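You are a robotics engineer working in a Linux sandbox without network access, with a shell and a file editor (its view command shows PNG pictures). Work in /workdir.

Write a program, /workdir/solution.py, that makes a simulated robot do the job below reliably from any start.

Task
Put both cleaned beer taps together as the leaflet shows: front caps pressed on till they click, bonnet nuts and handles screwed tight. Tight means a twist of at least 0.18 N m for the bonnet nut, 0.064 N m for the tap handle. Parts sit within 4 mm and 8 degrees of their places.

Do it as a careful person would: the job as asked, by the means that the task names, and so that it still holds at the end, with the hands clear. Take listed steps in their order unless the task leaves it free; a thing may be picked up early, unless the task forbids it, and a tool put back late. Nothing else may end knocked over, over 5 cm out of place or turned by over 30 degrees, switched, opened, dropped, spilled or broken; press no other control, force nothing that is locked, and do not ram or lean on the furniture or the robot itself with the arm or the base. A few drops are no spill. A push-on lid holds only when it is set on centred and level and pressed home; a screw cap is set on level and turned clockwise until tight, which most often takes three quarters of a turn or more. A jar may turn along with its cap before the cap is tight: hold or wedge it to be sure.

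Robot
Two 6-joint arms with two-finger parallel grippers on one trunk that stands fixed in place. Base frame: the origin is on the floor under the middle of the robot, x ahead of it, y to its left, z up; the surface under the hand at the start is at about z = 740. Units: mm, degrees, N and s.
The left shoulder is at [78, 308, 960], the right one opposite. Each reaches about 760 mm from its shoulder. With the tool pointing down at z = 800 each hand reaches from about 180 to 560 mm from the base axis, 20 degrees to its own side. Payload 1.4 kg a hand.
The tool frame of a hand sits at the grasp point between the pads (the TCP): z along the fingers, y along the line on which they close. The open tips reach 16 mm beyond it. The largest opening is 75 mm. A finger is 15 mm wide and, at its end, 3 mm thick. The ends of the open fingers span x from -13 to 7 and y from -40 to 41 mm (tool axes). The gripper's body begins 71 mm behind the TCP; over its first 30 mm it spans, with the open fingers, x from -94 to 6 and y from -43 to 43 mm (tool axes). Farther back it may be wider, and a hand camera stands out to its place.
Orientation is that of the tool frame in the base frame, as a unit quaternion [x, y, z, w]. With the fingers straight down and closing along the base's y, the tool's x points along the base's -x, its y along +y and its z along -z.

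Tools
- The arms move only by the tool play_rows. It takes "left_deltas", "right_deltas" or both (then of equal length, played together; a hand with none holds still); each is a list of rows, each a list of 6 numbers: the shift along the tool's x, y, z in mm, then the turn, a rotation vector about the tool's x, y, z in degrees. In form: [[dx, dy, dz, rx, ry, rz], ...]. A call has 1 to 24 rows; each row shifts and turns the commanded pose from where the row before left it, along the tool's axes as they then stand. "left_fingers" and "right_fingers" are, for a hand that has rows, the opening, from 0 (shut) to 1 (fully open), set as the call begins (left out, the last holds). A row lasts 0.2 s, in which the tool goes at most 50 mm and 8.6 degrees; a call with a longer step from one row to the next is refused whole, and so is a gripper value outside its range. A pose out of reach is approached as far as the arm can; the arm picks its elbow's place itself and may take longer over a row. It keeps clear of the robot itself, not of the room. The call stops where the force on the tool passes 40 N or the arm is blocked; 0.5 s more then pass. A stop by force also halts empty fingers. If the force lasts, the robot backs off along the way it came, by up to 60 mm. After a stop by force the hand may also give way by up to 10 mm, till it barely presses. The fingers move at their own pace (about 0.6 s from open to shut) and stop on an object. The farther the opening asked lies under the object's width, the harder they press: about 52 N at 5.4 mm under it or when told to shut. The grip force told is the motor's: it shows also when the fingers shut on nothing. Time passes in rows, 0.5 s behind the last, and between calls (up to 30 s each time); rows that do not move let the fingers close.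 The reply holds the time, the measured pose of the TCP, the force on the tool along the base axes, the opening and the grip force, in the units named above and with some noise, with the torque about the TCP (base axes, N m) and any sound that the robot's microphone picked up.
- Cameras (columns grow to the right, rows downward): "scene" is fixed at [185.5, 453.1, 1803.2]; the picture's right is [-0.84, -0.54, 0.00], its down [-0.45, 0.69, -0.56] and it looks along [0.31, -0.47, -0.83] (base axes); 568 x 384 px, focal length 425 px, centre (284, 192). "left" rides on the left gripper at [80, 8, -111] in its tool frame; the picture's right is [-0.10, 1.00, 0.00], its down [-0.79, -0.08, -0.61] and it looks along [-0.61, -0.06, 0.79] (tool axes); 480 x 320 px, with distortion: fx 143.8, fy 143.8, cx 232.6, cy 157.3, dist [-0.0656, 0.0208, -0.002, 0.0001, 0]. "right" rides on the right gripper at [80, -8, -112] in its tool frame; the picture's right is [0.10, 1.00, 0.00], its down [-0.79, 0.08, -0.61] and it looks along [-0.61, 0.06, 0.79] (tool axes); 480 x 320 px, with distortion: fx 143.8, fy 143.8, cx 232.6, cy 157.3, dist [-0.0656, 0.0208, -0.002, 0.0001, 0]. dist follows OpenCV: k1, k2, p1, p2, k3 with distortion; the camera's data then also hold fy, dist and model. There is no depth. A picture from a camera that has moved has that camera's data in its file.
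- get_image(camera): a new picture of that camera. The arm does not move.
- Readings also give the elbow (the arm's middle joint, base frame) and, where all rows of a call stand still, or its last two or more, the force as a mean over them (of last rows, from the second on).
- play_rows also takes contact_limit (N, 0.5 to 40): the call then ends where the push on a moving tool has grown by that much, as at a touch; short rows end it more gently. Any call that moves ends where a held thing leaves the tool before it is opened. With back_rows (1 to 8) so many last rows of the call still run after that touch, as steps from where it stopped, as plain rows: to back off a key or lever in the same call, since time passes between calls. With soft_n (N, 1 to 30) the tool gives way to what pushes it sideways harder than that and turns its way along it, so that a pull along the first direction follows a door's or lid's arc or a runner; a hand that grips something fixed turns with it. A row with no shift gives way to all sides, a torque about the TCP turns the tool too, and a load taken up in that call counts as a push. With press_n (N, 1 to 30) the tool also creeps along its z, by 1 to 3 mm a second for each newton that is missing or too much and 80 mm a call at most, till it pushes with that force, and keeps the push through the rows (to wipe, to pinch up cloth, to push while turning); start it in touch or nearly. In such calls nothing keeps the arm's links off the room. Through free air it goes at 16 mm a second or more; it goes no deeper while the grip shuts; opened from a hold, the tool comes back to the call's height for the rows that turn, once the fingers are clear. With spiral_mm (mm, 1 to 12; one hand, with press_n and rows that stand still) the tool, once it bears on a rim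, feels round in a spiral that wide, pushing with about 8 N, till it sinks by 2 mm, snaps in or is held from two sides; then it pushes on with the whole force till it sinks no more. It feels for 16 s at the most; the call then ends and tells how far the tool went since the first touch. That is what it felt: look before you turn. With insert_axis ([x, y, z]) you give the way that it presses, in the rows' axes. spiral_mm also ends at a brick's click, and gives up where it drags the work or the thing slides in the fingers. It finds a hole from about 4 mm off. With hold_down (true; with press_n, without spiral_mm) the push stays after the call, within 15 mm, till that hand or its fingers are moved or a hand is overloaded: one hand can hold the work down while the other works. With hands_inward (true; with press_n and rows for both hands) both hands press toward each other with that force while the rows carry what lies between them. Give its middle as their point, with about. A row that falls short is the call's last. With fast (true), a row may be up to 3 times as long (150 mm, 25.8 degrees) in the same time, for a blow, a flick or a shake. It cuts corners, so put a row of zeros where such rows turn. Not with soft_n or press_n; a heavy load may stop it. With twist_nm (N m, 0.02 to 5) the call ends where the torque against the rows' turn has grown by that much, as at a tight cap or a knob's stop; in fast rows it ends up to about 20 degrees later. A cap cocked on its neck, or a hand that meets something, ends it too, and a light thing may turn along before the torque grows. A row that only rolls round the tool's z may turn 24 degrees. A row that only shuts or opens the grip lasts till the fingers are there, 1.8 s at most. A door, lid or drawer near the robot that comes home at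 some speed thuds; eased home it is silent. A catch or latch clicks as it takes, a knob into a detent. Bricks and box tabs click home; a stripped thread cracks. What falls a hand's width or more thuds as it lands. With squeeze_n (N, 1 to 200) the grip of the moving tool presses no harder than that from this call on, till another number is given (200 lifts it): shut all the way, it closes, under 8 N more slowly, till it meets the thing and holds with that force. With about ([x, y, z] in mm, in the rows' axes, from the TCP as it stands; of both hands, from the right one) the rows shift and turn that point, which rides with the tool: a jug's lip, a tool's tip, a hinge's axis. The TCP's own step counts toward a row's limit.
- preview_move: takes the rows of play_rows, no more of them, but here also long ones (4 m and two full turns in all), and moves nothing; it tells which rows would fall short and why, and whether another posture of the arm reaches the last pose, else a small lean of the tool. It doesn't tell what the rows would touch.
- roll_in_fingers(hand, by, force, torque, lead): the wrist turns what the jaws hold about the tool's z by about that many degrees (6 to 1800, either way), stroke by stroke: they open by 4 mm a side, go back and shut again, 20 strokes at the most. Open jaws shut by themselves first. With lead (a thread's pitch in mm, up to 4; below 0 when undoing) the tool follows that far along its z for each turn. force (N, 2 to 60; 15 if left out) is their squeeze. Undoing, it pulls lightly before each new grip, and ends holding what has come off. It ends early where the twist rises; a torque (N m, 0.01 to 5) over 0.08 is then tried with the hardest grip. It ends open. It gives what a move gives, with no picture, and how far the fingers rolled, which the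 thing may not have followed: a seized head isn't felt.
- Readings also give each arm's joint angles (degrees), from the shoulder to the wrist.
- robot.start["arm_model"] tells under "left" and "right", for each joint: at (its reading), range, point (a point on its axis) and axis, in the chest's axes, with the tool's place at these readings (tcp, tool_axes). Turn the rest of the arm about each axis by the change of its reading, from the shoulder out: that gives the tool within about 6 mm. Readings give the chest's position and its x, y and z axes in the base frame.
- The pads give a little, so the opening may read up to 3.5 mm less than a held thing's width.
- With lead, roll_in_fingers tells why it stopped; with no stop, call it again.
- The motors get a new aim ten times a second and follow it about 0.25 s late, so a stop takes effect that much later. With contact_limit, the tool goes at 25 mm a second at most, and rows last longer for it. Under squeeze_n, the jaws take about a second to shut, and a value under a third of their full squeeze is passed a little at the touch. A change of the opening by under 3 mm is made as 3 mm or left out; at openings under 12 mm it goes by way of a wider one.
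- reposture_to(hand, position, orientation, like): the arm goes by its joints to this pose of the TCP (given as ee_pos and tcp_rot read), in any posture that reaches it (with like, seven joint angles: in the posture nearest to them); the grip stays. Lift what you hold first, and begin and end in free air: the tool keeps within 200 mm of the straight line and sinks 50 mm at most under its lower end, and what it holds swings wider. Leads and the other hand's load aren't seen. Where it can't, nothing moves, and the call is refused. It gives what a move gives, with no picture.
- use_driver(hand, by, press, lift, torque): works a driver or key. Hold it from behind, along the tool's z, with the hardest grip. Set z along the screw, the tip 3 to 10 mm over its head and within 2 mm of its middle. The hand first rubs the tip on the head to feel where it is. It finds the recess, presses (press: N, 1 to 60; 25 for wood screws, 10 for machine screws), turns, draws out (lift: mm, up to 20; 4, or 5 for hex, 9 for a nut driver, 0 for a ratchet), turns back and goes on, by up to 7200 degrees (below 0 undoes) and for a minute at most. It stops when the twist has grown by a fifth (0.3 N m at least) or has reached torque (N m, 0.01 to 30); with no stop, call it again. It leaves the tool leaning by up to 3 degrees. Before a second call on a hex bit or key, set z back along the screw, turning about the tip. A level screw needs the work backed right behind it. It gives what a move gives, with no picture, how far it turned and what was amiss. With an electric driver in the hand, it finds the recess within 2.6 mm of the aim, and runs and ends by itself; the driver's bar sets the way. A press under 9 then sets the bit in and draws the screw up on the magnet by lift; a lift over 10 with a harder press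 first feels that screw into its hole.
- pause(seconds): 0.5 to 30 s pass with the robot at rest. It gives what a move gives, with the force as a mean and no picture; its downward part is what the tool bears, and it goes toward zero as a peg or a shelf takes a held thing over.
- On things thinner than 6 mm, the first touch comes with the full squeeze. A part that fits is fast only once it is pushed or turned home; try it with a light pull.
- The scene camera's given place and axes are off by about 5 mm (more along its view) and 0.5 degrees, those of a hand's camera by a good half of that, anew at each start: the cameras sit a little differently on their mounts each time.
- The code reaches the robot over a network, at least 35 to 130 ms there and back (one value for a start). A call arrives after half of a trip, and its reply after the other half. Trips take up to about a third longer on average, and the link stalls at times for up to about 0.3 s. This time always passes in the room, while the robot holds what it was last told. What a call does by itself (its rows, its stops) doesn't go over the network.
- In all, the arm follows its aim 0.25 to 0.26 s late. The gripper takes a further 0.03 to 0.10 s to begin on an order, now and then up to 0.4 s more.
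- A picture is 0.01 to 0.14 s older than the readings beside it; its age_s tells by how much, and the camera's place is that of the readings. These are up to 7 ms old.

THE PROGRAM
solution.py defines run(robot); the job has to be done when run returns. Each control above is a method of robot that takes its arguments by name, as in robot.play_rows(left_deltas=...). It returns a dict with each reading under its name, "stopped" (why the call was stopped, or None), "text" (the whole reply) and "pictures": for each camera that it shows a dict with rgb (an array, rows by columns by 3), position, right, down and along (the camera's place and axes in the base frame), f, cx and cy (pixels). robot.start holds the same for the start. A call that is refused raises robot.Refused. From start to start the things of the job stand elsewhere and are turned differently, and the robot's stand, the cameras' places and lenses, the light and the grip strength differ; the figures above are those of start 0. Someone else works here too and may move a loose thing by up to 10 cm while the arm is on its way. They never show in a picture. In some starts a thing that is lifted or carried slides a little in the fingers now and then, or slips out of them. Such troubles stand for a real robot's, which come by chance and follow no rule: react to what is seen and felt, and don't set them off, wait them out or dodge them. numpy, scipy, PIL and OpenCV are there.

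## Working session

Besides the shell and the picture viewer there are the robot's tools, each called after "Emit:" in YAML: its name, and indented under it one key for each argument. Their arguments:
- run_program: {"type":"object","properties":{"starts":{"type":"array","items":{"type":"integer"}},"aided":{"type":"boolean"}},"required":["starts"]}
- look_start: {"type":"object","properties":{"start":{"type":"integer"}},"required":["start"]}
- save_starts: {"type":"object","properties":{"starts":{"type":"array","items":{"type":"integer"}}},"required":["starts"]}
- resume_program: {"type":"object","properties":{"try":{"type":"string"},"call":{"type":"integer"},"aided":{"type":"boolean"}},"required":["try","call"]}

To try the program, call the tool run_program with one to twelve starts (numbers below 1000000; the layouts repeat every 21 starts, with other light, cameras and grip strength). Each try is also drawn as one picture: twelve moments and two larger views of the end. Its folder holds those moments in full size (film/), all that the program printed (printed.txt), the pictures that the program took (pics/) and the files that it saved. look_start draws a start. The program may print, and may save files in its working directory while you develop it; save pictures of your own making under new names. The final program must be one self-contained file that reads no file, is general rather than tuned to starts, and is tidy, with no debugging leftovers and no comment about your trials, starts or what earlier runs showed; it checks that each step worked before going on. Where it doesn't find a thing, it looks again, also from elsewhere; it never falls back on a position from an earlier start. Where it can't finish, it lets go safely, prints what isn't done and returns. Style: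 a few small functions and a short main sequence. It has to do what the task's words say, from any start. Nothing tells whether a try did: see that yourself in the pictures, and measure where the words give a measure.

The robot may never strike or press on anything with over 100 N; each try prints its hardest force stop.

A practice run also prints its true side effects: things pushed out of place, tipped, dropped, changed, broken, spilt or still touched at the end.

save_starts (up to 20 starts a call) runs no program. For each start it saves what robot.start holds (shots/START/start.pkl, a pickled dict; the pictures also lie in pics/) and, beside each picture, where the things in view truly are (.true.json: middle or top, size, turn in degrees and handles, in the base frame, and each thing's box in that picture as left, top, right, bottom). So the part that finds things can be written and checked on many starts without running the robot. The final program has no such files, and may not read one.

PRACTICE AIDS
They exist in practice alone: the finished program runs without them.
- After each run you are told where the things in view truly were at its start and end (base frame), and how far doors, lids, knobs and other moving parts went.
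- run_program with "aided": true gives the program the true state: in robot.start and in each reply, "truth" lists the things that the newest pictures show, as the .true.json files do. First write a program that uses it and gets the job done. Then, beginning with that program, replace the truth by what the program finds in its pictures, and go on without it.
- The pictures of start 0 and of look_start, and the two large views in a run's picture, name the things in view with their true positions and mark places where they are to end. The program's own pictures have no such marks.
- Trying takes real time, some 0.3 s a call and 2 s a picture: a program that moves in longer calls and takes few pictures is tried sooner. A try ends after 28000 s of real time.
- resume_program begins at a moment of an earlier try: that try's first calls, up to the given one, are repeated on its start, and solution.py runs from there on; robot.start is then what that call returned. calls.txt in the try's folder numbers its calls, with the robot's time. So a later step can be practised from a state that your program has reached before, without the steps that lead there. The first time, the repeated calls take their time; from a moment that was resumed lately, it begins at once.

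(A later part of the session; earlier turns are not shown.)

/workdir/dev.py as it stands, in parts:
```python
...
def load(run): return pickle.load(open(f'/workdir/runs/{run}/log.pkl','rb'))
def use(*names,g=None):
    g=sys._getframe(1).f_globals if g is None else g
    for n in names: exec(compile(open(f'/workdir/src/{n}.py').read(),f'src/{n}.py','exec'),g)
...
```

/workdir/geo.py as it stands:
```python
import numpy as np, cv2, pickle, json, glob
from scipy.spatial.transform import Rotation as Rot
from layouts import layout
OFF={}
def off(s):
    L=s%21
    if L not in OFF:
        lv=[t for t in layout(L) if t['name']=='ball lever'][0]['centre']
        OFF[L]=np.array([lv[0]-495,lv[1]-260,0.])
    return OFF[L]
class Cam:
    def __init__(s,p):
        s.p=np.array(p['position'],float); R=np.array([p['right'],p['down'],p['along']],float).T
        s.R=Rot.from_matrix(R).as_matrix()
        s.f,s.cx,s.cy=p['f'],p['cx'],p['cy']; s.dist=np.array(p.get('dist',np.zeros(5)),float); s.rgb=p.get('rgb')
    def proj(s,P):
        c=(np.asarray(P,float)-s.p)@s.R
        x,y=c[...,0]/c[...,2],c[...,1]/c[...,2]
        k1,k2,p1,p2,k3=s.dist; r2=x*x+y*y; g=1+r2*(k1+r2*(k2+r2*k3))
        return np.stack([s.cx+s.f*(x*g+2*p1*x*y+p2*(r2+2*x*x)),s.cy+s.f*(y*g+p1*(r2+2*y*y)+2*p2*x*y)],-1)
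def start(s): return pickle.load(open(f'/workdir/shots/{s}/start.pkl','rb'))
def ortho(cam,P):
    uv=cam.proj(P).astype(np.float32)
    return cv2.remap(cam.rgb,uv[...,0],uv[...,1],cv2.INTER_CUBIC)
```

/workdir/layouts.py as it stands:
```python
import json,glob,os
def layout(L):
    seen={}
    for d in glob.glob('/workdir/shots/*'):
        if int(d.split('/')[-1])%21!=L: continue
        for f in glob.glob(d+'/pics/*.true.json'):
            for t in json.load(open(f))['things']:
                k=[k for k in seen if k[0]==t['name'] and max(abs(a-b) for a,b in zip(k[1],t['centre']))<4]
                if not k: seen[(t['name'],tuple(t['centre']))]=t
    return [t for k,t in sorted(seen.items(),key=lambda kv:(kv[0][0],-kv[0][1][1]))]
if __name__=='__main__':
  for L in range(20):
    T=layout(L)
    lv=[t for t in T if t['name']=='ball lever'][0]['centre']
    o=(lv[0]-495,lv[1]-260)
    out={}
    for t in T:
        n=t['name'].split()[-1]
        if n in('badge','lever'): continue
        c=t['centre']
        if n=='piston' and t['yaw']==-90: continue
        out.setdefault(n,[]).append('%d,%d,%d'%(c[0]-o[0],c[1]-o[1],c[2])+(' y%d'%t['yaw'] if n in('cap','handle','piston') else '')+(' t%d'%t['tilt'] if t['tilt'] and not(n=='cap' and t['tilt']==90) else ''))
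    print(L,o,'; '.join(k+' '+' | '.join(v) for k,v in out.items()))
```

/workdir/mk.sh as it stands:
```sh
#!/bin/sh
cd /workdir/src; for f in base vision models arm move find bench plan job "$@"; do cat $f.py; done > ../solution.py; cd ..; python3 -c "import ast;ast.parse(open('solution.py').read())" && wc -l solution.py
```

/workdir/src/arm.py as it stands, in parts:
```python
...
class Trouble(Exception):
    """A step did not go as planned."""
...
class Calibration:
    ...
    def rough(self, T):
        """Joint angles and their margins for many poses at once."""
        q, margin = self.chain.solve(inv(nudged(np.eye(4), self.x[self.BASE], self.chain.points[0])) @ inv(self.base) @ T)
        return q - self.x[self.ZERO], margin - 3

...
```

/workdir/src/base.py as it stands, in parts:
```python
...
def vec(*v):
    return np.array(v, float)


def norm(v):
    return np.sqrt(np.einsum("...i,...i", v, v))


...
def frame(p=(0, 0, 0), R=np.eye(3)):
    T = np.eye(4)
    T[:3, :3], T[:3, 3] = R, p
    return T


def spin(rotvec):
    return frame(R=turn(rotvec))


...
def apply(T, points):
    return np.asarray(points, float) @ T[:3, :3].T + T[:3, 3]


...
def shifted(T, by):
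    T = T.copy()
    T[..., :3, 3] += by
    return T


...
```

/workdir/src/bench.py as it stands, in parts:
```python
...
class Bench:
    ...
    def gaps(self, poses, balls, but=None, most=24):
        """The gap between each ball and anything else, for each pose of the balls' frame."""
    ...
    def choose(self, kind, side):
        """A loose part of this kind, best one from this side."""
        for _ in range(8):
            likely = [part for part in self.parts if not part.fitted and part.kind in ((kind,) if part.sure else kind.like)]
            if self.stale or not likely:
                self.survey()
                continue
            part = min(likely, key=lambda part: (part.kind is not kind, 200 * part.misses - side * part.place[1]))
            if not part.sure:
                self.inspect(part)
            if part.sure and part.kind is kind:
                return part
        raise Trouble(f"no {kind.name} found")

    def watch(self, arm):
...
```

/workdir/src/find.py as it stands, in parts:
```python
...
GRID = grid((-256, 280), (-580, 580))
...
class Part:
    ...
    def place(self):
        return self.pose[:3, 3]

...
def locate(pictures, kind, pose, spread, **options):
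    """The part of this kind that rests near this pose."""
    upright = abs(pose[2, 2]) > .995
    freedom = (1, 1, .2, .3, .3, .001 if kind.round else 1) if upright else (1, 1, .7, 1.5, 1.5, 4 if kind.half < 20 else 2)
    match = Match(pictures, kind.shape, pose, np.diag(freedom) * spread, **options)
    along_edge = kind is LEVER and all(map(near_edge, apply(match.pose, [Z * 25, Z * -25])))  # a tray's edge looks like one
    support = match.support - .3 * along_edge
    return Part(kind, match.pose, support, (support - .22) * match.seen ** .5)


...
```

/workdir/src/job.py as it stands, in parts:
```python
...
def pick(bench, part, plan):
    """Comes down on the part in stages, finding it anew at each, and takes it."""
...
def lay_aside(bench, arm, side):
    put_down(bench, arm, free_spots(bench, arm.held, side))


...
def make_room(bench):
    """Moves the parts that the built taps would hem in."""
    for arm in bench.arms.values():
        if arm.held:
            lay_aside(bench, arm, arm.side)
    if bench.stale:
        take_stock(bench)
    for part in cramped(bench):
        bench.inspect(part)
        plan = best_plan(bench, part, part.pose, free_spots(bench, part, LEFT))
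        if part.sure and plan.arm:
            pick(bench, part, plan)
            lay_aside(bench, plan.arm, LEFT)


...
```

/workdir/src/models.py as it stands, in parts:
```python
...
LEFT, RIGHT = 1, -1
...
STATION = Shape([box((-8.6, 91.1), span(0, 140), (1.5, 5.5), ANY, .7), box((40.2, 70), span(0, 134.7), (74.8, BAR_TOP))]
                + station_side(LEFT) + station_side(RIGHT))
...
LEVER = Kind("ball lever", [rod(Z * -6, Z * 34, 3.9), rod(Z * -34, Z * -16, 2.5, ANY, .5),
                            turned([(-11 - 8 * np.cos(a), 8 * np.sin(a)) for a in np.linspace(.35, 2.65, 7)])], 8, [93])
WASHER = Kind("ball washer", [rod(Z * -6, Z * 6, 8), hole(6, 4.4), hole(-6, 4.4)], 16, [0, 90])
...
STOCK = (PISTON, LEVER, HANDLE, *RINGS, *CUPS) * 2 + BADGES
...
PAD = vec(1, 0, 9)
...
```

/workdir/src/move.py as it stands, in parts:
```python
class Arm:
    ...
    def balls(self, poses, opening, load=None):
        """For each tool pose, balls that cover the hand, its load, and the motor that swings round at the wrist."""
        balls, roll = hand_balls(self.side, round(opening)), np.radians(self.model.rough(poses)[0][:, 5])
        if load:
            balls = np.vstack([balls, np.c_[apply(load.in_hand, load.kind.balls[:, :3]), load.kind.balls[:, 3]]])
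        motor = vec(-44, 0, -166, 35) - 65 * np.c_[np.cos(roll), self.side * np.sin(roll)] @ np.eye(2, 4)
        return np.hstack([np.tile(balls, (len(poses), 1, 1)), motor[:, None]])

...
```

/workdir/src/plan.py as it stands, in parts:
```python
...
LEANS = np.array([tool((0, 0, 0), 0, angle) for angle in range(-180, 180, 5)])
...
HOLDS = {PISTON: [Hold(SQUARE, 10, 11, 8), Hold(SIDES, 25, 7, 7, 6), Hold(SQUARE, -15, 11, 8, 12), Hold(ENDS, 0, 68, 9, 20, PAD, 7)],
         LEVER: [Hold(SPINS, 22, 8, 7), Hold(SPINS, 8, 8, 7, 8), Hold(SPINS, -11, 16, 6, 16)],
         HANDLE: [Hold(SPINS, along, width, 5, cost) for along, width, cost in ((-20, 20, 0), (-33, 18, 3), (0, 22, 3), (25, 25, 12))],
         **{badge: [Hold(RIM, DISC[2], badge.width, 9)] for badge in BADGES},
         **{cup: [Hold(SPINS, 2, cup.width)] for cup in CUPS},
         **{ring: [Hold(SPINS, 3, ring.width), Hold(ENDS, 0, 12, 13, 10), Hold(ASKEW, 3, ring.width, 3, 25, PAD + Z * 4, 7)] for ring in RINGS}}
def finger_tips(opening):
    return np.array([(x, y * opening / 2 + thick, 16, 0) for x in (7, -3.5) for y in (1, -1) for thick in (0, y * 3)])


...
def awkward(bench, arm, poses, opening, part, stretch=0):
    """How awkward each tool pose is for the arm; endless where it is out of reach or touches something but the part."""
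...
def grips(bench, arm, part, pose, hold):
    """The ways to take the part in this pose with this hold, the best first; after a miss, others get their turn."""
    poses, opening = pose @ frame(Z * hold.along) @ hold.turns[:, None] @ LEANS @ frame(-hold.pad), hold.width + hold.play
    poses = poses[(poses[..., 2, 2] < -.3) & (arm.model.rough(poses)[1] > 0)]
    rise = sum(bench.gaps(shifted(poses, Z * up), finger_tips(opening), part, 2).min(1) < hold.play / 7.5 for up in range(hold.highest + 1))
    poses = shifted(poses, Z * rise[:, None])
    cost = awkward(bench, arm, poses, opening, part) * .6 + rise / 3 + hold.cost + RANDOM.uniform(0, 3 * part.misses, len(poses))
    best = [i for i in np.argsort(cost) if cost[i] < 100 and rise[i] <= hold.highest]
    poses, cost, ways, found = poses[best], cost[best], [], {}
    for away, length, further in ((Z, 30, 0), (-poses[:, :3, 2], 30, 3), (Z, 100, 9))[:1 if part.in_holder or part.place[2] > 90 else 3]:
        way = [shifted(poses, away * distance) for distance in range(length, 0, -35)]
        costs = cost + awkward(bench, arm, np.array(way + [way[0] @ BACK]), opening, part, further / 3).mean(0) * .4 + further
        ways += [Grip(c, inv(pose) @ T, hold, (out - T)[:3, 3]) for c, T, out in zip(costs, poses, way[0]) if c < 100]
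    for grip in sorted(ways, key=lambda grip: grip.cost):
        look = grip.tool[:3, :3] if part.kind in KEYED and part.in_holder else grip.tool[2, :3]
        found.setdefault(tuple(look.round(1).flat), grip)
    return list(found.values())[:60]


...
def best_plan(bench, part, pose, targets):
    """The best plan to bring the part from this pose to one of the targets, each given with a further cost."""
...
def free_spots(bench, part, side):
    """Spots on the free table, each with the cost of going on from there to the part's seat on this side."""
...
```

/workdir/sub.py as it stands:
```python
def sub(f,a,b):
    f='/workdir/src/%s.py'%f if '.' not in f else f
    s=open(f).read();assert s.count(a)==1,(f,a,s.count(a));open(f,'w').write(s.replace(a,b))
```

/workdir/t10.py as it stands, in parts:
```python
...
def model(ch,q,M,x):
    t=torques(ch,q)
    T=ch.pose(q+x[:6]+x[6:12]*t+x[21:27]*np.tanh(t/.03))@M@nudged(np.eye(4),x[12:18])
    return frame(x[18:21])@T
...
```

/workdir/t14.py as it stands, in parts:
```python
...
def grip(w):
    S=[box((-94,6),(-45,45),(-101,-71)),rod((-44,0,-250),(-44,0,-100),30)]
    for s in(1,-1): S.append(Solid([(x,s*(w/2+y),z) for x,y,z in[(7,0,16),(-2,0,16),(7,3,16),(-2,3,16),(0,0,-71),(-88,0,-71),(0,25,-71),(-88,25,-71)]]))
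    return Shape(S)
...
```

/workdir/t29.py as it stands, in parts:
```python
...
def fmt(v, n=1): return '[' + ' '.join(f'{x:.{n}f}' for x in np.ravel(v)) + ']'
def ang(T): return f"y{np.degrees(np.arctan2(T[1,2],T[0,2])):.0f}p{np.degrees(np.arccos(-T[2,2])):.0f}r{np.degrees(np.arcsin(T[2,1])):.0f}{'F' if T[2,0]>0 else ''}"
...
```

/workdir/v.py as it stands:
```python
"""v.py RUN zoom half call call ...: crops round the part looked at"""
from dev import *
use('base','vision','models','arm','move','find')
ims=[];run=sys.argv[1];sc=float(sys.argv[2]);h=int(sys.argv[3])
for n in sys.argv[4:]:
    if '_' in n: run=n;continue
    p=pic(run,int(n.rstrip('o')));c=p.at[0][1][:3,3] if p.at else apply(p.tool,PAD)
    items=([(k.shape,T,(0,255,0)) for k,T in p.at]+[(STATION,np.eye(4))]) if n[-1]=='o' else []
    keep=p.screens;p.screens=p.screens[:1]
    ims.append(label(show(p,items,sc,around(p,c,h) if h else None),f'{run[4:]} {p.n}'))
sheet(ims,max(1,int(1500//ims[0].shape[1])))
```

```bash
cd /workdir; cat src/move.py; for r in 129 150; do echo == $r; cut -c1-180 runs/033_start$r/dev.txt | head -22; done
```

```text
class Arm:
    """Moves one arm to true poses in the station's frame, in spite of the friction in its soft joints."""

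    SAG = vec(0, .15, .35, -.15, 0, 0)
    KNEE = vec(.13, .1, .16, .2, .08, .14)
    GAIN = vec(.92, .95, .98, .86, .73, .89)
    SCATTER = vec(.07, .13, .17, .12, .07, .07)
    STIFFNESS = np.radians(vec(80, 80, 80, 10, 10, 10))

    def __init__(self, robot, side, station):
        self.robot, self.side, self.name = robot, side, "left" if side == LEFT else "right"
        self.chain = Chain(robot.start, self.name)
        self.read(robot.start)
        self.command, self.calls, self.held, self.exit, self.snapped = None, 0, None, None, False
        self.home, self.aside = tool((-230, side * 400, 220), 0, 30), tool((-280, side * 510, 250), side * 30, 25)
        picture = Picture(robot.start["pictures"][self.name])
        self.model = Calibration(self.chain, station, inv(self.chain.pose(self.q)) @ picture.pose)
        self.model.learn(picture, gripper_edges(side), self.model.mount)

    def read(self, reply):
        told = frame(reply[self.name + "_ee_pos"], Rotation.from_quat(reply[self.name + "_tcp_rot"]).as_matrix())
        q = np.array(reply[self.name + "_joint angles"])[JOINTS]
        J = self.chain.jacobian(q)
        self.q = q + np.linalg.solve(J.T @ J + np.eye(6), J.T @ step_to(self.chain.pose(q), told))
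        self.reply, self.width = reply, reply[self.name + "_gripper_width"]

    @property
    def pose(self):
        return self.model.tool(self.q)

    def balls(self, poses, opening, load=None):
        """For each tool pose, balls that cover the hand, its load, and the motor that swings round at the wrist."""
        balls, roll = hand_balls(self.side, round(opening)), np.radians(self.model.rough(poses)[0][:, 5])
        if load:
            balls = np.vstack([balls, np.c_[apply(load.in_hand, load.kind.balls[:, :3]), load.kind.balls[:, 3]]])
        motor = vec(-44, 0, -166, 35) - 65 * np.c_[np.cos(roll), self.side * np.sin(roll)] @ np.eye(2, 4)
        return np.hstack([np.tile(balls, (len(poses), 1, 1)), motor[:, None]])

    def picture(self, screens):
        """A new picture, placed by the station's edges in it; the calibration learns from it."""
        picture, model = Picture(self.robot.get_image(camera=self.name)["pictures"][self.name]), self.model
        model.travel(self.q)
        picture.screens = screens + [(gripper(round(self.width)), self.pose, 2)]
        picture.placed = model.learn(picture, STATION, lambda x: model.tool(self.q, x) @ model.mount(x), searches=4)
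        picture.pose = self.pose @ model.mount()
        picture.screens = [(gripper(round(self.width)), self.pose, 1)]
        return picture

    def friction(self, q):
        """How far each joint's aim has to lead before the joint moves."""
        _, points, axes = self.chain.links(q)
        out = (points[2:4] - points[1]) @ np.cross(axes[1], Z)
        return vec(.42, np.clip(.51 + .00176 * out.sum(), .6, 1.8), .98, .98, .75, .78)

    def call(self, control, **arguments):
        try:
            self.read(getattr(self.robot, control)(**arguments))
        except self.robot.Refused as refusal:
            raise Trouble(refusal)
        snap, pop = map(self.reply["text"].rfind, ("snap", "pop"))
        self.snapped = self.snapped if snap == pop else snap > pop
        return self.reply["stopped"]

    def reposture(self, q):
        """Goes by the joints; after this the commanded pose is known exactly."""
        T = self.chain.pose(np.clip(q - self.SAG, *self.chain.limits))
        self.call("reposture_to", hand=self.name, position=T[:3, 3].tolist(), like=np.insert(q, 2, 0).tolist(),
                  orientation=Rotation.from_matrix(T[:3, :3]).as_quat().tolist())
        self.command, self.calls = T, 0

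    def rest(self):
        """Takes all strain off the joints."""
        self.reposture(self.q)

    def rows(self, rows, **options):
        stopped = self.call("play_rows", **{self.name + "_deltas": rows}, **options)
        self.calls += 1
        if stopped:
            self.rest()
            raise Trouble(stopped)

    def play(self, aims):
        rows = []
        for q in aims:
            step = step_to(self.command, self.chain.pose(np.clip(q - self.SAG, *self.chain.limits)))
            n = int(max(norm(step[:3]) / 48, norm(step[3:]) / 8.4)) + 1
            for _ in range(n):
                rows.append((step.reshape(2, 3) / n @ self.command[:3, :3]).ravel().tolist())
                self.command = nudged(self.command, step / n)
        for i in range(0, len(rows), 24):
            self.rows(rows[i:i + 24])

    def fingers(self, opening, squeeze=200):
        self.rows([[0] * 6], squeeze_n=squeeze, **{self.name + "_fingers": min(opening / 75, 1)})

    def run(self, path, relax=True):
        """One set of joint angles for each row; every joint's aim leads by its friction."""
        if relax and self.calls > 12:
            self.rest()
        lead, aims = np.zeros(6), []
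        for a, b in zip([self.q, *path], path):
            lead = np.clip(lead + (b - a) / .15, -1, 1)
            aims.append(b + lead * self.friction(b))
        self.play(aims + [aims[-1]] + [path[-1]] * relax)

    def follow(self, poses, relax=True, within=2):
        self.run([self.model.solve(T, within) for T in poses], relax)

    def line(self, goal, speed, within=2):
        start = self.pose
        self.follow([nudged(start, step_to(start, goal) * t) for t in pace([start, goal], speed)], within=within)

    def note_exit(self, direction, distance):
        """Notes how the hand is to leave the tight place it is in or goes into."""
        self.exit = direction, direction @ self.pose[:3, 3] + distance

    def withdraw(self):
        if self.exit:
            (direction, level), self.exit = self.exit, None
            self.line(shifted(self.pose, direction * max(level - direction @ self.pose[:3, 3], 0)), 12, within=99)

    def bearing(self, q, force, at):
        """How far each joint's aim has to lead for the tool's point `at` to press with this force."""
        return np.degrees(force @ self.chain.jacobian(q, at)[:3]) / 1000 / self.STIFFNESS

    def pulse(self, dq, extra=0):
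        """A small step of some joints while the others stick."""
        beyond = self.KNEE * np.log(np.expm1(np.clip(abs(dq) / self.GAIN / self.KNEE, .01, 200)))
        aim = self.q + np.sign(dq) * (self.friction(self.q) + beyond + extra)
        self.play([aim, aim, self.q + dq * .8])

    def best_step(self, error, tolerance, at):
        """Joint step with the least expected error; joints that would only add scatter stay still."""
        J = np.array([step_to(self.pose @ frame(at), self.model.tool(self.q + .1 * e) @ frame(at)) * 10 for e in np.eye(6)]).T
        A, b = J / tolerance[:, None], error / tolerance
        gain = (A ** 2).sum(0)
        best = (b @ b, np.zeros(6))
        for used in map(np.array, list(itertools.product((False, True), repeat=6))[1:]):
            dq, B = np.zeros(6), A[:, used]
            dq[used] = np.linalg.solve(B.T @ B + np.diag(.04 * gain[used]), B.T @ b)
            cost = ((b - A @ dq) ** 2).sum() + gain[used] @ (self.SCATTER ** 2 + .04 * dq ** 2)[used]
            best = min(best, (cost, dq), key=lambda c: c[0])
        return best[1]

    def settle(self, goal, tolerance, at=PAD, lean=1.2):
        """Pulses until the tool's point `at` is within the tolerance along each axis."""
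        tolerance, extra = np.r_[np.broadcast_to(tolerance, 3), [lean] * 3], np.zeros((2, 6))
        for _ in range(8):
            error = step_to(self.pose @ frame(at), goal @ frame(at))
            dq = self.best_step(error, tolerance, at) * (abs(error) > tolerance).any()
            if not dq.any():
                return
            before, way = self.q, (dq > 0).astype(int)
            self.pulse(dq, extra[way, range(6)])
            extra[way, range(6)] += np.clip(.6 * (dq - self.q + before) * np.sign(dq), -.3, .3)
            extra = extra.clip(-.9, .9)


== 129
34 56s survey handle[12 -240 58]0.70 badge[12 -340 48]0.66 badge[12 260 48]0.65 piston[-130 -240 28]0.57 piston[-133 360 29]0.57 lever[-60 -240 47]0.49 lever[-59 360 47]0.47 handle
34 56s cramped ball washer[35 86 12]
34 56s   inspect ball washer sure [34.6 85.5 12.0] [-0.00 0.01 1.00] 0.53 T[-89 -62 6]y-149t0
46 99s TROUBLE the fingers missed the part 0.00 [0.0 0.0 0.0]
50 104s cramped ball washer[35 86 12]
50 104s   inspect ball washer sure [34.7 85.8 12.1] [0.00 0.00 1.00] 0.53 T[-89 -62 6]y-149t0
50 104s #0 put_on left piston
50 104s Traceback (most recent call last):
  File "solution.py", line 1687, in run
    if not attempt(bench, *steps[0]): print('NOT DONE', steps[0][1].name); say('NOT DONE', REC.trouble); break
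           ~~~~~~~^^^^^^^^^^^^^^^^^^
  File "solution.py", line 1541, in attempt
    action(bench, *target)
    ~~~~~~^^^^^^^^^^^^^^^^
  File "solution.py", line 1700, in put_on
    if (seat.kind, seat.side) in REC.drops:
       ^^^^^^^^^^^^^^^^^^^^^^^^^^^^^^^^^^^
TypeError: argument of type 'function' is not iterable

== 150
34 56s survey handle[12 -240 58]0.70 badge[12 260 48]0.65 badge[12 -340 48]0.65 piston[-133 360 29]0.64 piston[-130 -239 28]0.53 lever[-61 -240 48]0.48 lever[-60 360 47]0.51 handle
34 56s cramped ball washer[35 85 12]
34 56s   inspect ball washer sure [34.9 85.4 12.0] [0.00 0.00 1.00] 0.58 T[-89 -62 6]y-149t0
46 101s   grasp 14.6 [31.5 85.9 22.2]
48 103s   picked [34.6 85.0 11.9] T[-89 -62 6]y-149t0 Gerr [-0.4 0.0 2.4 0.0 0.8 -0.0]
50 111s    OFF [-0.1 -0.9 1.3] tilt 6 0.68
52 114s    OFF [-0.9 -0.6 1.0] tilt 7 0.64
56 119s   put down y-33p39r-21F [-205 0 6] [0.0 0.0 1.0]
56 119s #0 put_on left piston
56 119s Traceback (most recent call last):
  File "solution.py", line 1687, in run
    if not attempt(bench, *steps[0]): print('NOT DONE', steps[0][1].name); say('NOT DONE', REC.trouble); break
           ~~~~~~~^^^^^^^^^^^^^^^^^^
  File "solution.py", line 1541, in attempt
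    action(bench, *target)
    ~~~~~~^^^^^^^^^^^^^^^^
  File "solution.py", line 1700, in put_on
    if (seat.kind, seat.side) in REC.drops:
       ^^^^^^^^^^^^^^^^^^^^^^^^^^^^^^^^^^^
TypeError: argument of type 'function' is not iterable
```

```bash
cd /workdir; export OMP_NUM_THREADS=1 OPENBLAS_NUM_THREADS=1; cat > t78.py <<'E'
from dev import *
use('base','vision','models','arm','move','find')
for run in ('033_start129','033_start150'):
    D=load(run)
    for l in D['log']:
        if 34<l[0]<=49:
            r=l[3]
            if 'pic' in r:
                name,pose,tl,w,sup,parts=r['pic']; at=[T[:3,3] for k,T,a in parts if a]
                print(l[0],l[1],name,'pad',apply(tl,PAD).round(1),'tip',apply(tl,vec(1,0,16)).round(1),'z',tl[:3,2].round(2),'w',w,f'{sup:.2f}',at and at[0].round(1))
            else: print(l[0],l[1],r.get('left_gripper_width'),r.get('left_ft_force'),r.get('right_gripper_width'))
E
python3 t78.py | cut -c1-170
```

```text
35 play_rows 75.0 [-0.2, 0.6, -0.8] 23.2
36 play_rows 75.0 [0.1, 0.5, 1.6] 23.2
37 play_rows 75.0 [-0.2, 1.1, 0.7] 23.2
38 get_image right pad [-6.9 88.5 66.2] tip [-2.4 88.2 60.8] z [ 0.64 -0.04 -0.76] w 23.2 0.65 [34.6 85.5 12. ]
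39 play_rows 75.0 [0.5, 0.9, -1.0] 23.2
40 get_image right pad [17.  87.6 40.6] tip [21.4 87.2 35.2] z [ 0.63 -0.05 -0.77] w 23.2 0.63 [34.7 85.8 12.1]
41 reposture_to 75.0 [0.5, 0.2, 0.0] 23.2
42 play_rows 75.0 [-0.4, 0.2, 0.1] 23.2
43 get_image right pad [30.8 86.9 24.5] tip [35.2 86.5 19.1] z [ 0.63 -0.05 -0.77] w 23.2 0.62 [34.7 85.8 12.1]
44 play_rows 75.0 [-0.4, -0.5, 0.5] 23.2
45 play_rows 75.0 [0.4, 0.4, 0.3] 23.2
46 play_rows 75.0 [0.6, -0.3, -0.6] 0.0
47 reposture_to 75.0 [0.3, 0.9, -0.8] 0.0
48 reposture_to 75.0 [-0.4, 0.8, -1.2] 0.0
49 play_rows 75.0 [-0.4, 0.2, -0.9] 11.1
35 play_rows 75.0 [-0.1, -0.7, -0.3] 22.6
36 play_rows 75.0 [0.6, 0.8, -0.2] 22.6
37 play_rows 75.0 [-0.1, 0.9, 0.4] 22.6
38 get_image right pad [-4.8 88.5 64.4] tip [-0.3 88.2 59. ] z [ 0.63 -0.04 -0.77] w 22.6 0.65 [34.9 85.4 12. ]
39 play_rows 75.0 [-0.6, 0.4, -0.2] 22.6
40 get_image right pad [17.1 86.8 41.1] tip [21.6 86.5 35.7] z [ 0.64 -0.04 -0.77] w 22.6 0.66 [34.6 85.  11.8]
41 reposture_to 75.0 [-0.2, -0.4, 0.0] 22.6
42 play_rows 75.0 [0.0, 0.1, 0.0] 22.6
43 get_image right pad [29.7 85.4 23.4] tip [34.2 85.1 18. ] z [ 0.63 -0.05 -0.77] w 22.6 0.65 [34.6 85.  11.8]
44 play_rows 75.0 [0.8, -0.4, -0.5] 22.6
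45 play_rows 75.0 [0.2, 0.2, -0.5] 22.6
46 play_rows 75.0 [0.1, 0.0, -0.4] 14.6
47 get_image right pad [31.6 86.1 22.5] tip [35.9 85.8 17. ] z [ 0.62 -0.04 -0.78] w 14.6 0.62 [34.6 85.  11.9]
48 play_rows 75.0 [-0.1, -0.1, 0.1] 14.6
49 play_rows 75.0 [0.7, 0.3, 0.2] 14.6
```

```bash
cd /workdir; export OMP_NUM_THREADS=1 OPENBLAS_NUM_THREADS=1; cat > t79.py <<'E'
from t29 import *
for run in ('033_start129','033_start150'):
  st=load(run)['states'][0]
  import zlib
  def make(c, d, **k):
        o = c.__new__(c); o.__dict__.update(d, **k); return o
  BYNAME={k.name:k for k in STOCK}
  b = make(Bench, dict(walls=np.float32(np.frombuffer(zlib.decompress(st['walls']), np.uint8)).reshape(GRID.shape[:2])))
  b.parts = [make(Part, d, kind=BYNAME[d['kind']]) for d in st['parts']]; b.arms = {}
  for s, d in st['arms'].items():
        chain_ = make(Chain, d['chain'])
        b.arms[s] = make(Arm, d, chain=chain_, model=make(Calibration, d['model'], chain=chain_), held=None)
  p=min([q for q in b.parts if q.kind is WASHER],key=lambda q:norm(q.place-(35,86,12)) if run[-1]=='9' else q.place[0])
  for c in ((34.6,85.5,12),(34.7,85.8,12.1),(34.9,85.4,12),(34,86,11.5)):
    p.pose=frame(c);p.misses=0
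    print(run,c)
    for hold in HOLDS[WASHER]:
      for arm in b.arms.values():
        G=grips(b,arm,p,p.pose,hold)
        for g in G[:3]:
            T=p.pose@g.tool;print('  ',hold.width,hold.play,arm.name,f'{g.cost:.0f}',ang(T),fmt(apply(T,vec(1,0,16))),fmt(g.away,0),f'margin {arm.model.rough(T[None])[1][0]:.1f}')
E
python3 t79.py 2>&1 | cut -c1-150 | head -60; cat src/arm.py | sed -n 1,145p | grep -n "def rough" -A22 | head -70
```

```text
033_start129 (34.6, 85.5, 12)
   16 7 right 35 y-4p40r-20F [36.5 85.4 14.7] [-19 1 23] margin 8.5
033_start129 (34.7, 85.8, 12.1)
   16 7 right 35 y-4p40r-20F [36.6 85.7 14.8] [-19 1 23] margin 8.4
033_start129 (34.9, 85.4, 12)
   16 7 right 35 y-4p40r-20F [36.8 85.3 14.7] [-19 1 23] margin 8.5
033_start129 (34, 86, 11.5)
   16 7 right 35 y-4p40r-20F [35.9 85.9 14.2] [-19 1 23] margin 8.5
033_start150 (34.6, 85.5, 12)
   16 7 right 35 y-4p40r-20F [36.5 85.4 14.7] [-19 1 23] margin 8.4
033_start150 (34.7, 85.8, 12.1)
   16 7 right 35 y-4p40r-20F [36.6 85.7 14.8] [-19 1 23] margin 8.3
033_start150 (34.9, 85.4, 12)
   16 7 right 35 y-4p40r-20F [36.8 85.3 14.7] [-19 1 23] margin 8.4
033_start150 (34, 86, 11.5)
   16 7 right 35 y-4p40r-20F [35.9 85.9 14.2] [-19 1 23] margin 8.4
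101:    def rough(self, T):
102-        """Joint angles and their margins for many poses at once."""
103-        q, margin = self.chain.solve(inv(nudged(np.eye(4), self.x[self.BASE], self.chain.points[0])) @ inv(self.base) @ T)
104-        return q - self.x[self.ZERO], margin - 3
105-
106-    def solve(self, T, within=2):
107-        """Joint angles that bring the tool this near to the pose, in mm and degrees."""
108-        q = self.rough(T)[0]
109-        for _ in range(3):
110-            aim = self.chain.pose(q)
111-            q = np.clip(q + self.chain.solve(aim @ inv(self.tool(q)) @ T)[0] - self.chain.solve(aim)[0], *self.limits)
112-        if abs(step_to(self.tool(q), T)).max() > within:
113-            raise Trouble("a pose is out of reach")
114-        return q
115-
116-    def travel(self, q):
117-        """What the model leaves unexplained is forgotten as the arm moves on."""
118-        keep = np.ones(30)
119-        keep[self.WANDER] = .9 * np.exp(-norm(q - self.last) / 30)
120-        self.x, self.last = self.x * keep, q
121-        self.P = self.P * np.outer(keep, keep) + np.diag(self.SPREAD ** 2 * (1 - keep ** 2))
122-
123-    def sight(self, picture, shape, camera, x, P):
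```

```bash
cd /workdir; export OMP_NUM_THREADS=1 OPENBLAS_NUM_THREADS=1; cat > t78.py <<'E'
from dev import *
use('base','vision','models','arm','move','find')
for run in ('033_start129','033_start150'):
    D=load(run)
    for l in D['log']:
        if 41<l[0]<=48:
            r=l[3]
            print(l[0],l[1],r.get('right_ee_pos'),r.get('right_ft_force'),r.get('right_joint angles'),np.round(l[2].get('right_deltas',[[0]])[0],1))
E
python3 t78.py | cut -c1-190; cat >> t79.py <<'E'
T=p.pose@g.tool;arm=b.arms[-1];B=arm.balls(T[None],23);G=b.gaps(T[None],B,p,16)[0]
for i in np.argsort(G)[:8]: print(fmt(B[0,i]),fmt(apply(T,B[0,i,:3])),f'{G[i]:.1f}')
E
python3 t79.py | tail -8; python3 v.py 033_start129 3 70 40o 43o 033_start150 43o 47o
```

```text
42 play_rows [531.1, 84.3, 772.0] [1.7, 3.5, 0.4] [51.3, 75.6, 0.0, 47.0, 34.2, 122.9, -97.7] [-3.6  3.8 14.5 -0.3 -0.1 -0.5]
43 get_image None None None [0]
44 play_rows [530.5, 83.4, 768.3] [-1.1, 0.2, 0.7] [51.0, 75.6, 0.0, 47.2, 34.4, 121.9, -97.9] [ 0.7  4.6  6.4 -1.2 -2.8 -0.8]
45 play_rows [531.6, 84.3, 768.3] [3.7, 5.9, 0.3] [51.0, 75.5, 0.0, 47.4, 33.8, 121.7, -97.9] [ 2.2 -1.7  4.6  0.8 -0.9  1. ]
46 play_rows [532.0, 85.0, 773.5] [0.4, 0.8, 0.2] [51.2, 75.2, 0.0, 47.4, 33.8, 122.5, -97.9] [0 0 0 0 0 0]
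47 reposture_to [532.1, 84.9, 773.5] [-0.1, 1.8, 0.0] [51.2, 75.2, 0.0, 47.4, 33.8, 122.5, -97.9] [0]
48 reposture_to [531.7, 85.5, 773.7] [0.5, 0.9, -0.9] [51.2, 75.2, 0.0, 47.4, 33.8, 122.5, -97.9] [0]
42 play_rows [530.8, 82.5, 770.7] [0.8, 2.2, -0.6] [51.2, 75.2, 0.0, 48.2, 33.4, 122.8, -97.4] [-4.1  2.9 14.7 -0.1 -0.3 -0.2]
43 get_image None None None [0]
44 play_rows [531.8, 83.0, 768.3] [-0.7, 0.1, -0.2] [50.9, 75.2, 0.0, 48.0, 33.5, 121.5, -97.8] [ 1.6  1.4  6.7 -0.4 -2.4 -0.5]
45 play_rows [532.3, 82.5, 768.0] [-2.2, -3.2, 0.2] [50.8, 75.2, 0.0, 47.9, 33.6, 121.4, -97.8] [ 1.8  1.2  4.2 -0.1 -1.2  0.5]
46 play_rows [532.6, 82.8, 769.5] [-3.7, -2.7, 0.3] [50.8, 75.2, 0.0, 47.8, 33.5, 121.6, -97.9] [0 0 0 0 0 0]
47 get_image None None None [0]
48 play_rows [516.1, 84.2, 793.5] [-0.1, -0.4, -0.4] [52.2, 69.5, 0.0, 53.5, 34.7, 121.8, -96.2] [  4.6  -7.  -15.7   0.9   0.6   0.8]
[-2.5 12.5 15.0 1.0] [27.3 77.8 8.8] 2.3
[6.0 -12.5 15.0 1.0] [44.2 93.2 21.9] 2.8
[-8.0 13.0 8.0 2.0] [19.2 80.9 11.1] 3.6
[1.5 -12.5 15.0 1.0] [41.5 95.8 19.5] 4.1
[2.0 16.0 -22.0 6.0] [4.8 73.9 38.5] 4.2
[1.5 12.5 15.0 1.0] [29.7 75.4 11.0] 4.5
[-14.0 13.5 0.0 3.0] [10.2 84.3 13.8] 5.3
[-1.0 18.5 -37.0 9.0] [-7.8 74.3 47.6] 5.3
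```

View /workdir/pics/a.png

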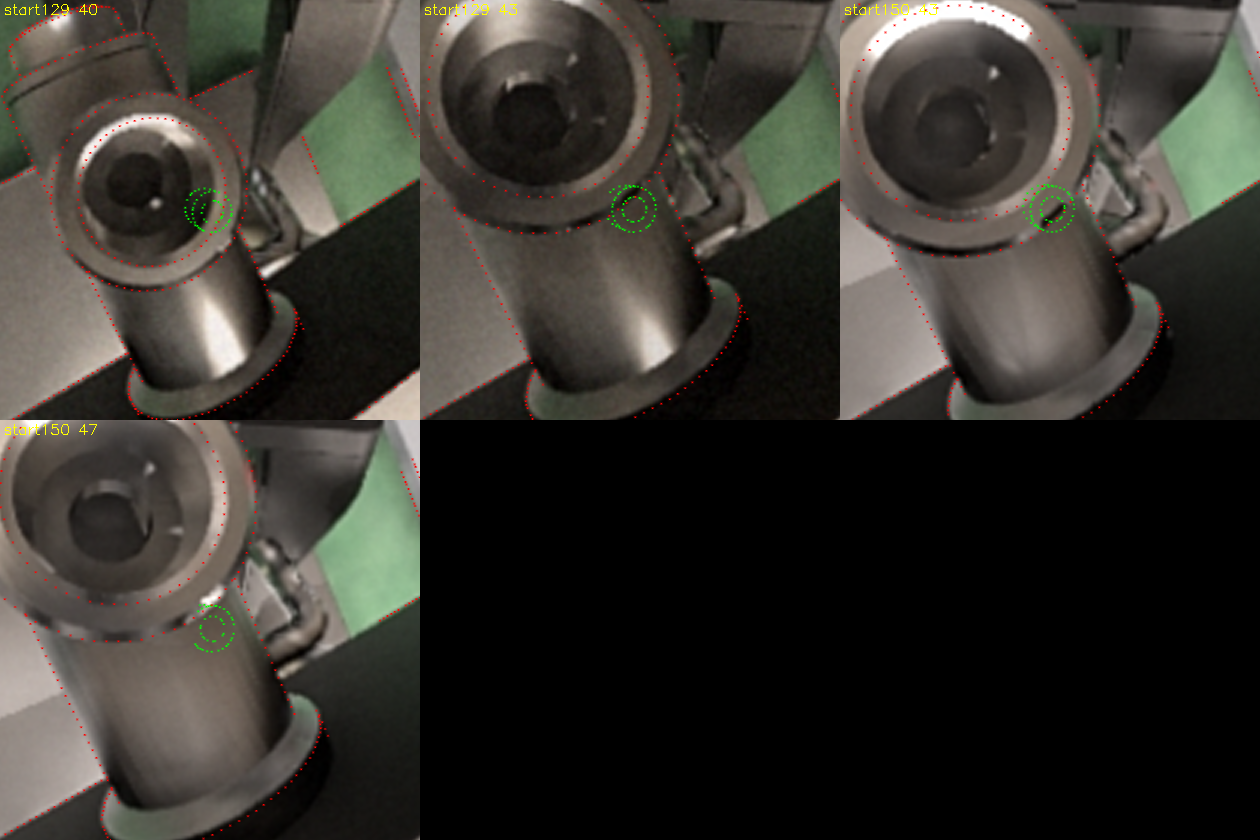

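```bash
cd /workdir; export OMP_NUM_THREADS=1 OPENBLAS_NUM_THREADS=1; cat > t79.py <<'E'
from t29 import *
import zlib
def make(c, d, **k):
        o = c.__new__(c); o.__dict__.update(d, **k); return o
BYNAME={k.name:k for k in STOCK}
def revive(run,i):
  st=load(run)['states'][i]
  b = make(Bench, dict(walls=np.float32(np.frombuffer(zlib.decompress(st['walls']), np.uint8)).reshape(GRID.shape[:2])))
  b.parts = [make(Part, d, kind=BYNAME[d['kind']]) for d in st['parts']]; b.arms = {}
  for s, d in st['arms'].items():
        chain_ = make(Chain, d['chain'])
        b.arms[s] = make(Arm, d, chain=chain_, model=make(Calibration, d['model'], chain=chain_), held=None)
  return b
if __name__=='__main__':
  b=revive('033_start129',0)
  p=min([q for q in b.parts if q.kind is WASHER],key=lambda q:norm(q.place-(35,86,12)))
  print(p.pose.round(2),p.misses)
  sp=free_spots(b,p,LEFT)
  for pose in (p.pose,frame(p.place),p.pose@spin(Z*2),p.pose@spin(Z*4)):
   for m in (0,1,2):
    p.misses=m;pl=best_plan(b,p,pose,sp)
    print(m,pl.cost,pl.arm and ang(pl.pose@pl.grip.tool),[len(grips(b,a,p,pose,HOLDS[WASHER][2])) for a in b.arms.values()])
E
python3 t79.py
```

```text
[[ 1.   -0.    0.   34.72]
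 [ 0.    1.    0.   85.79]
 [-0.   -0.    1.   12.1 ]
 [ 0.    0.    0.    1.  ]] 1
0 inf None [0, 0]
1 inf None [0, 0]
2 inf None [0, 0]
0 53.00985892684776 y-4p40r-20F [0, 1]
1 53.19883962648122 y-4p40r-20F [0, 1]
2 53.999423167371546 y-4p40r-20F [0, 1]
0 53.06349521347672 y-7p40r-20F [0, 1]
1 53.37973909730431 y-7p40r-20F [0, 1]
2 54.10412574974067 y-7p40r-20F [0, 1]
0 52.4790355676388 y-5p40r-20F [0, 1]
1 52.91215758117244 y-5p40r-20F [0, 1]
2 53.48781832222059 y-5p40r-20F [0, 1]
```

```bash
cd /workdir; export OMP_NUM_THREADS=1 OPENBLAS_NUM_THREADS=1; cat > t80.py <<'E'
from t79 import *
b=revive('033_start129',0)
p=min([q for q in b.parts if q.kind is WASHER],key=lambda q:norm(q.place-(35,86,12)))
pose=frame(p.place);p.misses=0
for along,pad,play in ((3,PAD+Z*4,7),(1,PAD+Z*4,7)):
 for tilts in ((0,),(-10,10),(-20,20),(-30,30)):
  turns=np.array([spin(Z * angle) @ spin(X * tilt) for angle in range(0, 360, 5) for tilt in tilts])
  for arm in b.arms.values():
    poses, opening = pose @ frame(Z * along) @ turns[:, None] @ LEANS @ frame(-pad), 16+play
    poses = poses[(poses[..., 2, 2] < -.3) & (arm.model.rough(poses)[1] > 0)]
    rise = sum(b.gaps(shifted(poses, Z * up), finger_tips(opening), p, 2).min(1) < play / 7.5 for up in range(4))
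    poses = shifted(poses, Z * rise[:, None])
    balls=arm.balls(poses,opening);G=b.gaps(poses,balls,p,16);room=(G/(1+.06*norm(balls[...,:3]-PAD))).min(1)
    m=arm.model.rough(poses)[1]
    print(along,tilts,arm.name,len(poses),(room>.05).sum())
    for i in np.argsort(-room)[:3]:
        if room[i]<-.2: continue
        T=poses[i];way=np.array([T@frame(-Z*d) for d in (15,30,60)]);bb=arm.balls(way,opening);g=b.gaps(way,bb,p,16)
        print('    ',ang(T),f'rise {rise[i]} room {room[i]:.2f} gap {G[i].min():.1f} margin {m[i]:.0f}','back',fmt(g.min(1)),[fmt(bb[k,g[k].argmin()],0) for k in range(3)][1:],fmt(arm.model.rough(way)[1],0))
E
python3 t80.py | cut -c1-190
```

```text
3 (0,) left 632 0
3 (0,) right 167 0
3 (-10, 10) left 1180 0
3 (-10, 10) right 376 1
     y-13p41r-10F rise 4 room 0.44 gap 2.0 margin 2 back [6.0 5.2 10.1] ['[-2 22 -57 12]', '[2 16 -22 6]'] [4 5 7]
     y-8p41r-10F rise 0 room -0.07 gap -0.5 margin 2 back [5.7 2.0 6.3] ['[-2 22 -57 12]', '[-1 18 -37 9]'] [3 4 6]
3 (-20, 20) left 1131 0
3 (-20, 20) right 519 4
     y-9p40r-20F rise 2 room 0.87 gap 2.4 margin 1 back [8.3 5.4 8.7] ['[-2 22 -57 12]', '[-1 18 -37 9]'] [4 6 8]
     y-4p40r-20F rise 2 room 0.77 gap 2.3 margin 8 back [5.4 1.4 5.4] ['[-2 22 -57 12]', '[2 16 -22 6]'] [10 12 14]
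     y-4p36r-20F rise 1 room 0.41 gap 2.1 margin 3 back [3.3 -1.1 2.7] ['[-2 22 -57 12]', '[-1 18 -37 9]'] [6 7 10]
3 (-30, 30) left 1037 8
     y-26p36r-30F rise 3 room 0.56 gap 1.1 margin 0 back [7.3 7.8 8.0] ['[2 -16 -22 6]', '[6 -12 15 1]'] [1 1 1]
     y-23p33r-30F rise 3 room 0.35 gap 0.7 margin 4 back [4.2 4.0 4.9] ['[2 -16 -22 6]', '[5 -13 8 2]'] [4 4 4]
     y-19p60r-30 rise 4 room 0.34 gap 1.8 margin 37 back [3.4 9.0 16.0] ['[-22 -14 -10 4]', '[6 12 15 1]'] [36 35 34]
3 (-30, 30) right 676 7
     y1p41r-30F rise 3 room 0.69 gap 2.3 margin 11 back [4.6 4.4 8.6] ['[-2 22 -57 12]', '[2 16 -22 6]'] [13 14 17]
     y-4p41r-30F rise 3 room 0.63 gap 2.3 margin 5 back [3.7 6.9 10.0] ['[2 -16 -22 6]', '[2 16 -22 6]'] [7 9 12]
     y-4p45r-30F rise 3 room 0.44 gap 2.2 margin 8 back [7.5 10.1 13.0] ['[-2 22 -57 12]', '[6 -12 15 1]'] [10 12 14]
1 (0,) left 633 0
1 (0,) right 167 0
1 (-10, 10) left 1181 0
1 (-10, 10) right 376 1
     y-13p41r-10F rise 4 room 0.19 gap 1.5 margin 2 back [7.4 6.1 10.6] ['[-2 22 -57 12]', '[-1 18 -37 9]'] [4 5 8]
1 (-20, 20) left 1131 0
1 (-20, 20) right 519 4
     y-9p40r-20F rise 4 room 0.87 gap 2.4 margin 1 back [8.3 5.4 8.7] ['[-2 22 -57 12]', '[-1 18 -37 9]'] [4 6 8]
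     y-4p40r-20F rise 4 room 0.77 gap 2.3 margin 8 back [5.4 1.4 5.4] ['[-2 22 -57 12]', '[2 16 -22 6]'] [10 12 14]
     y-4p36r-20F rise 3 room 0.41 gap 2.1 margin 3 back [3.3 -1.1 2.7] ['[-2 22 -57 12]', '[-1 18 -37 9]'] [6 7 10]
1 (-30, 30) left 1036 6
     y-26p36r-30F rise 4 room 0.56 gap 1.1 margin 0 back [7.3 7.8 8.5] ['[2 -16 -22 6]', '[5 -13 8 2]'] [1 1 1]
     y-23p33r-30F rise 4 room 0.35 gap 0.7 margin 4 back [4.2 4.0 4.9] ['[2 -16 -22 6]', '[5 -13 8 2]'] [4 4 4]
     y-33p38r-30F rise 4 room 0.33 gap 0.6 margin 2 back [6.8 11.3 11.6] ['[3 -14 -10 4]', '[6 -12 15 1]'] [2 2 3]
1 (-30, 30) right 676 7
     y1p41r-30F rise 4 room 0.69 gap 1.3 margin 11 back [5.0 5.0 9.2] ['[-2 22 -57 12]', '[2 16 -22 6]'] [13 14 17]
     y-4p41r-30F rise 4 room 0.63 gap 1.3 margin 5 back [3.7 6.9 10.0] ['[2 -16 -22 6]', '[2 16 -22 6]'] [7 9 12]
     y-4p45r-30F rise 4 room 0.30 gap 1.2 margin 8 back [7.5 10.4 13.2] ['[5 13 8 2]', '[2 16 -22 6]'] [10 12 15]
```

```bash
cd /workdir; export OMP_NUM_THREADS=1 OPENBLAS_NUM_THREADS=1; cat > t80.py <<'E'
from t79 import *
b=revive('033_start129',0)
p=min([q for q in b.parts if q.kind is WASHER],key=lambda q:norm(q.place-(35,86,12)))
p.misses=0;print(p.pose[:3].round(4));arm=b.arms[-1];hold=HOLDS[WASHER][2]
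g=grips(b,arm,p,frame(p.place),hold)[0]
for pose in (frame(p.place),p.pose):
  for dz in (-1,0,1):
    T=shifted(pose@g.tool,Z*dz);way=np.array([T@frame(-Z*d) for d in (0,30,60)])
    print(dz,b.gaps(T[None],finger_tips(23),p,2).min(),awkward(b,arm,way,23,p),b.gaps(way,arm.balls(way,23),p,16).min(1))
E
python3 t80.py | cut -c1-190
```

```text
[[ 1.   -0.    0.   34.72]
 [ 0.    1.    0.   85.79]
 [-0.   -0.    1.   12.1 ]]
-1 0.9056082324416579 [6.37 9.49 4.94] [1.9  1.36 5.38]
0 0.9430827073616115 [6.29 9.49 4.94] [2.28 1.36 5.38]
1 0.9430827073616115 [6.76 9.49 4.95] [2.28 1.36 5.38]
-1 0.8890066111826513 [6.36 9.7  4.94] [1.95 1.32 5.18]
0 0.8890066111826513 [ 6.44 10.49  4.94] [2.23 1.16 5.18]
1 0.8890066111826513 [ 6.92 10.49  4.94] [2.23 1.16 5.18]
```

```bash
cd /workdir; export OMP_NUM_THREADS=1 OPENBLAS_NUM_THREADS=1; cat > /tmp/e.py <<'E'
from sub import sub
sub('find','''    along_edge = kind is LEVER and all(map(near_edge, apply(match.pose, [Z * 25, Z * -25])))  # a tray's edge looks like one
    support = match.support - .3 * along_edge
''','''    along_edge = kind is LEVER and all(map(near_edge, apply(match.pose, [Z * 25, Z * -25])))  # a tray's edge looks like one
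    sunk = min(STATION.gaps(match.pose[None, :3, 3], 20)[0], match.pose[2, 3]) + kind.shape.gaps(np.zeros((1, 3)), 0)[0] < -3
    support = match.support - .3 * along_edge - .4 * sunk
''')
sub('plan','''.min(1) < hold.play / 7.5 for up in range(hold.highest + 1))''','''.min(1) < least for up in range(hold.highest + 1))''')
sub('plan','''    poses = poses[(poses[..., 2, 2] < -.3) & (arm.model.rough(poses)[1] > 0)]
''','''    poses, least = poses[(poses[..., 2, 2] < -.3) & (arm.model.rough(poses)[1] > 0)], hold.play / (7.5 + 2 * part.misses)
''')
sub('job','''        plan = best_plan(bench, part, part.pose, free_spots(bench, part, LEFT))
        if part.sure and plan.arm:
            pick(bench, part, plan)
            lay_aside(bench, plan.arm, LEFT)
''','''        if not part.sure:
            raise Trouble(f"the {part.kind.name} is not where it seemed to be")
        plan = best_plan(bench, part, part.pose, free_spots(bench, part, LEFT))
        pick(bench, part, plan)
        lay_aside(bench, plan.arm, LEFT)
''')
E
PYTHONPATH=. python3 /tmp/e.py; (python3 t71.py 0 2 033 > /tmp/a0 2>&1 & python3 t71.py 1 2 033 > /tmp/a1 2>&1; wait); cat /tmp/a0 /tmp/a1 | cut -c1-250; cat t74.py | head -30
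```

```text
033_start126 12s 16 16
033_start128 23s 16 16 ball lever>ball lever d0.3 s0.40 front cap>front cap d0.8 s0.41 front cap>front cap d1.7 s0.36
033_start130 25s 16 16
033_start133 12s 16 16
033_start140 12s 16 16 ball lever>ball lever d2.5 s0.41
033_start150 13s 16 16
033_start127 22s 16 16 front cap>front cap d2.2 s0.39
033_start129 12s 16 16
033_start131 10s 16 16 ball lever>ball lever d1.3 s0.36
033_start136 19s 16 16 bonnet nut>bonnet nut d1.8 s0.41
033_start143 10s 16 16
033_start151 25s 16 16 brass collar>ball washer d2.6 s0.49
"""t74.py i n: second survey of run 032 again, then the near views"""
from dev import *
import ast
use('base','vision','models','arm','move','find')
KINDS = {'valve piston': PISTON, 'front cap': CAP, 'ball lever': LEVER, 'ball washer': WASHER, 'bonnet nut': NUT, 'brass collar': COLLAR, 'tap handle': HANDLE, 'beer badge': BEER, 'water badge': WATER}
def des(p): 
    T=p.pose;return f's{p.support:.2f} tilt{np.degrees(np.arccos(T[2,2])):.0f} xup{np.degrees(np.arccos(T[2,0])):.0f}'
for s in (105,107,110,115,118,119,121)[int(sys.argv[1])::int(sys.argv[2])]:
    run=f'032_start{s}';D=load(run);L=open(f'runs/{run}/dev.txt').read().splitlines()
    end=int([l for l in L if ' survey ' in l][-1].split()[0]);beg=int([l for l in L if 'DROP' in l][-1].split()[0])
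    P=[pic(run,n) for n in looks(run,beg+1,end)]
    for p in P: p.screens=p.screens[:2]
    t0=time.time();M,parts=find_parts(P,[]);print('==',s,len(P),len(parts),f'{time.time()-t0:.0f}s');seen=[]
    for l in L[::-1]:
        if 'NEAR' not in l: continue
        n=int(l.split()[3]);t=ast.literal_eval(l[l.index('{'):]);N=[pic(run,k) for k in looks(run,n+1,int(l.split()[0]))]
        T=[u for p in N+P for u in p.truth if u['name']==t['name'] and norm(np.array(u['centre'])-t['centre'])<4]
        if not T: continue
        t=T[-1];c=np.array(t['centre'])-D['O'];k=KINDS[t['name']]
        if any(norm(c-x)<8 for x in seen) or any(norm(c-H[:3,3])<2.5 for _,H in HOLDERS): continue
        seen.append(c);f=min([p for p in parts if p.kind is k],key=lambda p:norm(p.place-c),default=None)
        o=f"  {k.name} {c} t{t.get('tilt',0)}: "
        if f is None or norm(f.place-c)>30: print(o,'MISSED',*[f'{p.place.round()} {p.support:.2f}' for p in parts if p.kind is k]);continue
        o+=f'd{norm(f.place-c):.0f} {des(f)}'
        if N:
            for p in N: p.screens=p.screens[:2]+[(q.kind.shape,q.pose,0) for q in parts if q is not f]
            g=identify(N,k,f.pose);o+=f' | near d{norm(g.place-c):.0f} {des(g)}'
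        print(o,flush=True)
```

```bash
cd /workdir; ./mk.sh aid e15; rm -rf old/src9; cp -r src old/src9
```

```text
1709 solution.py
```

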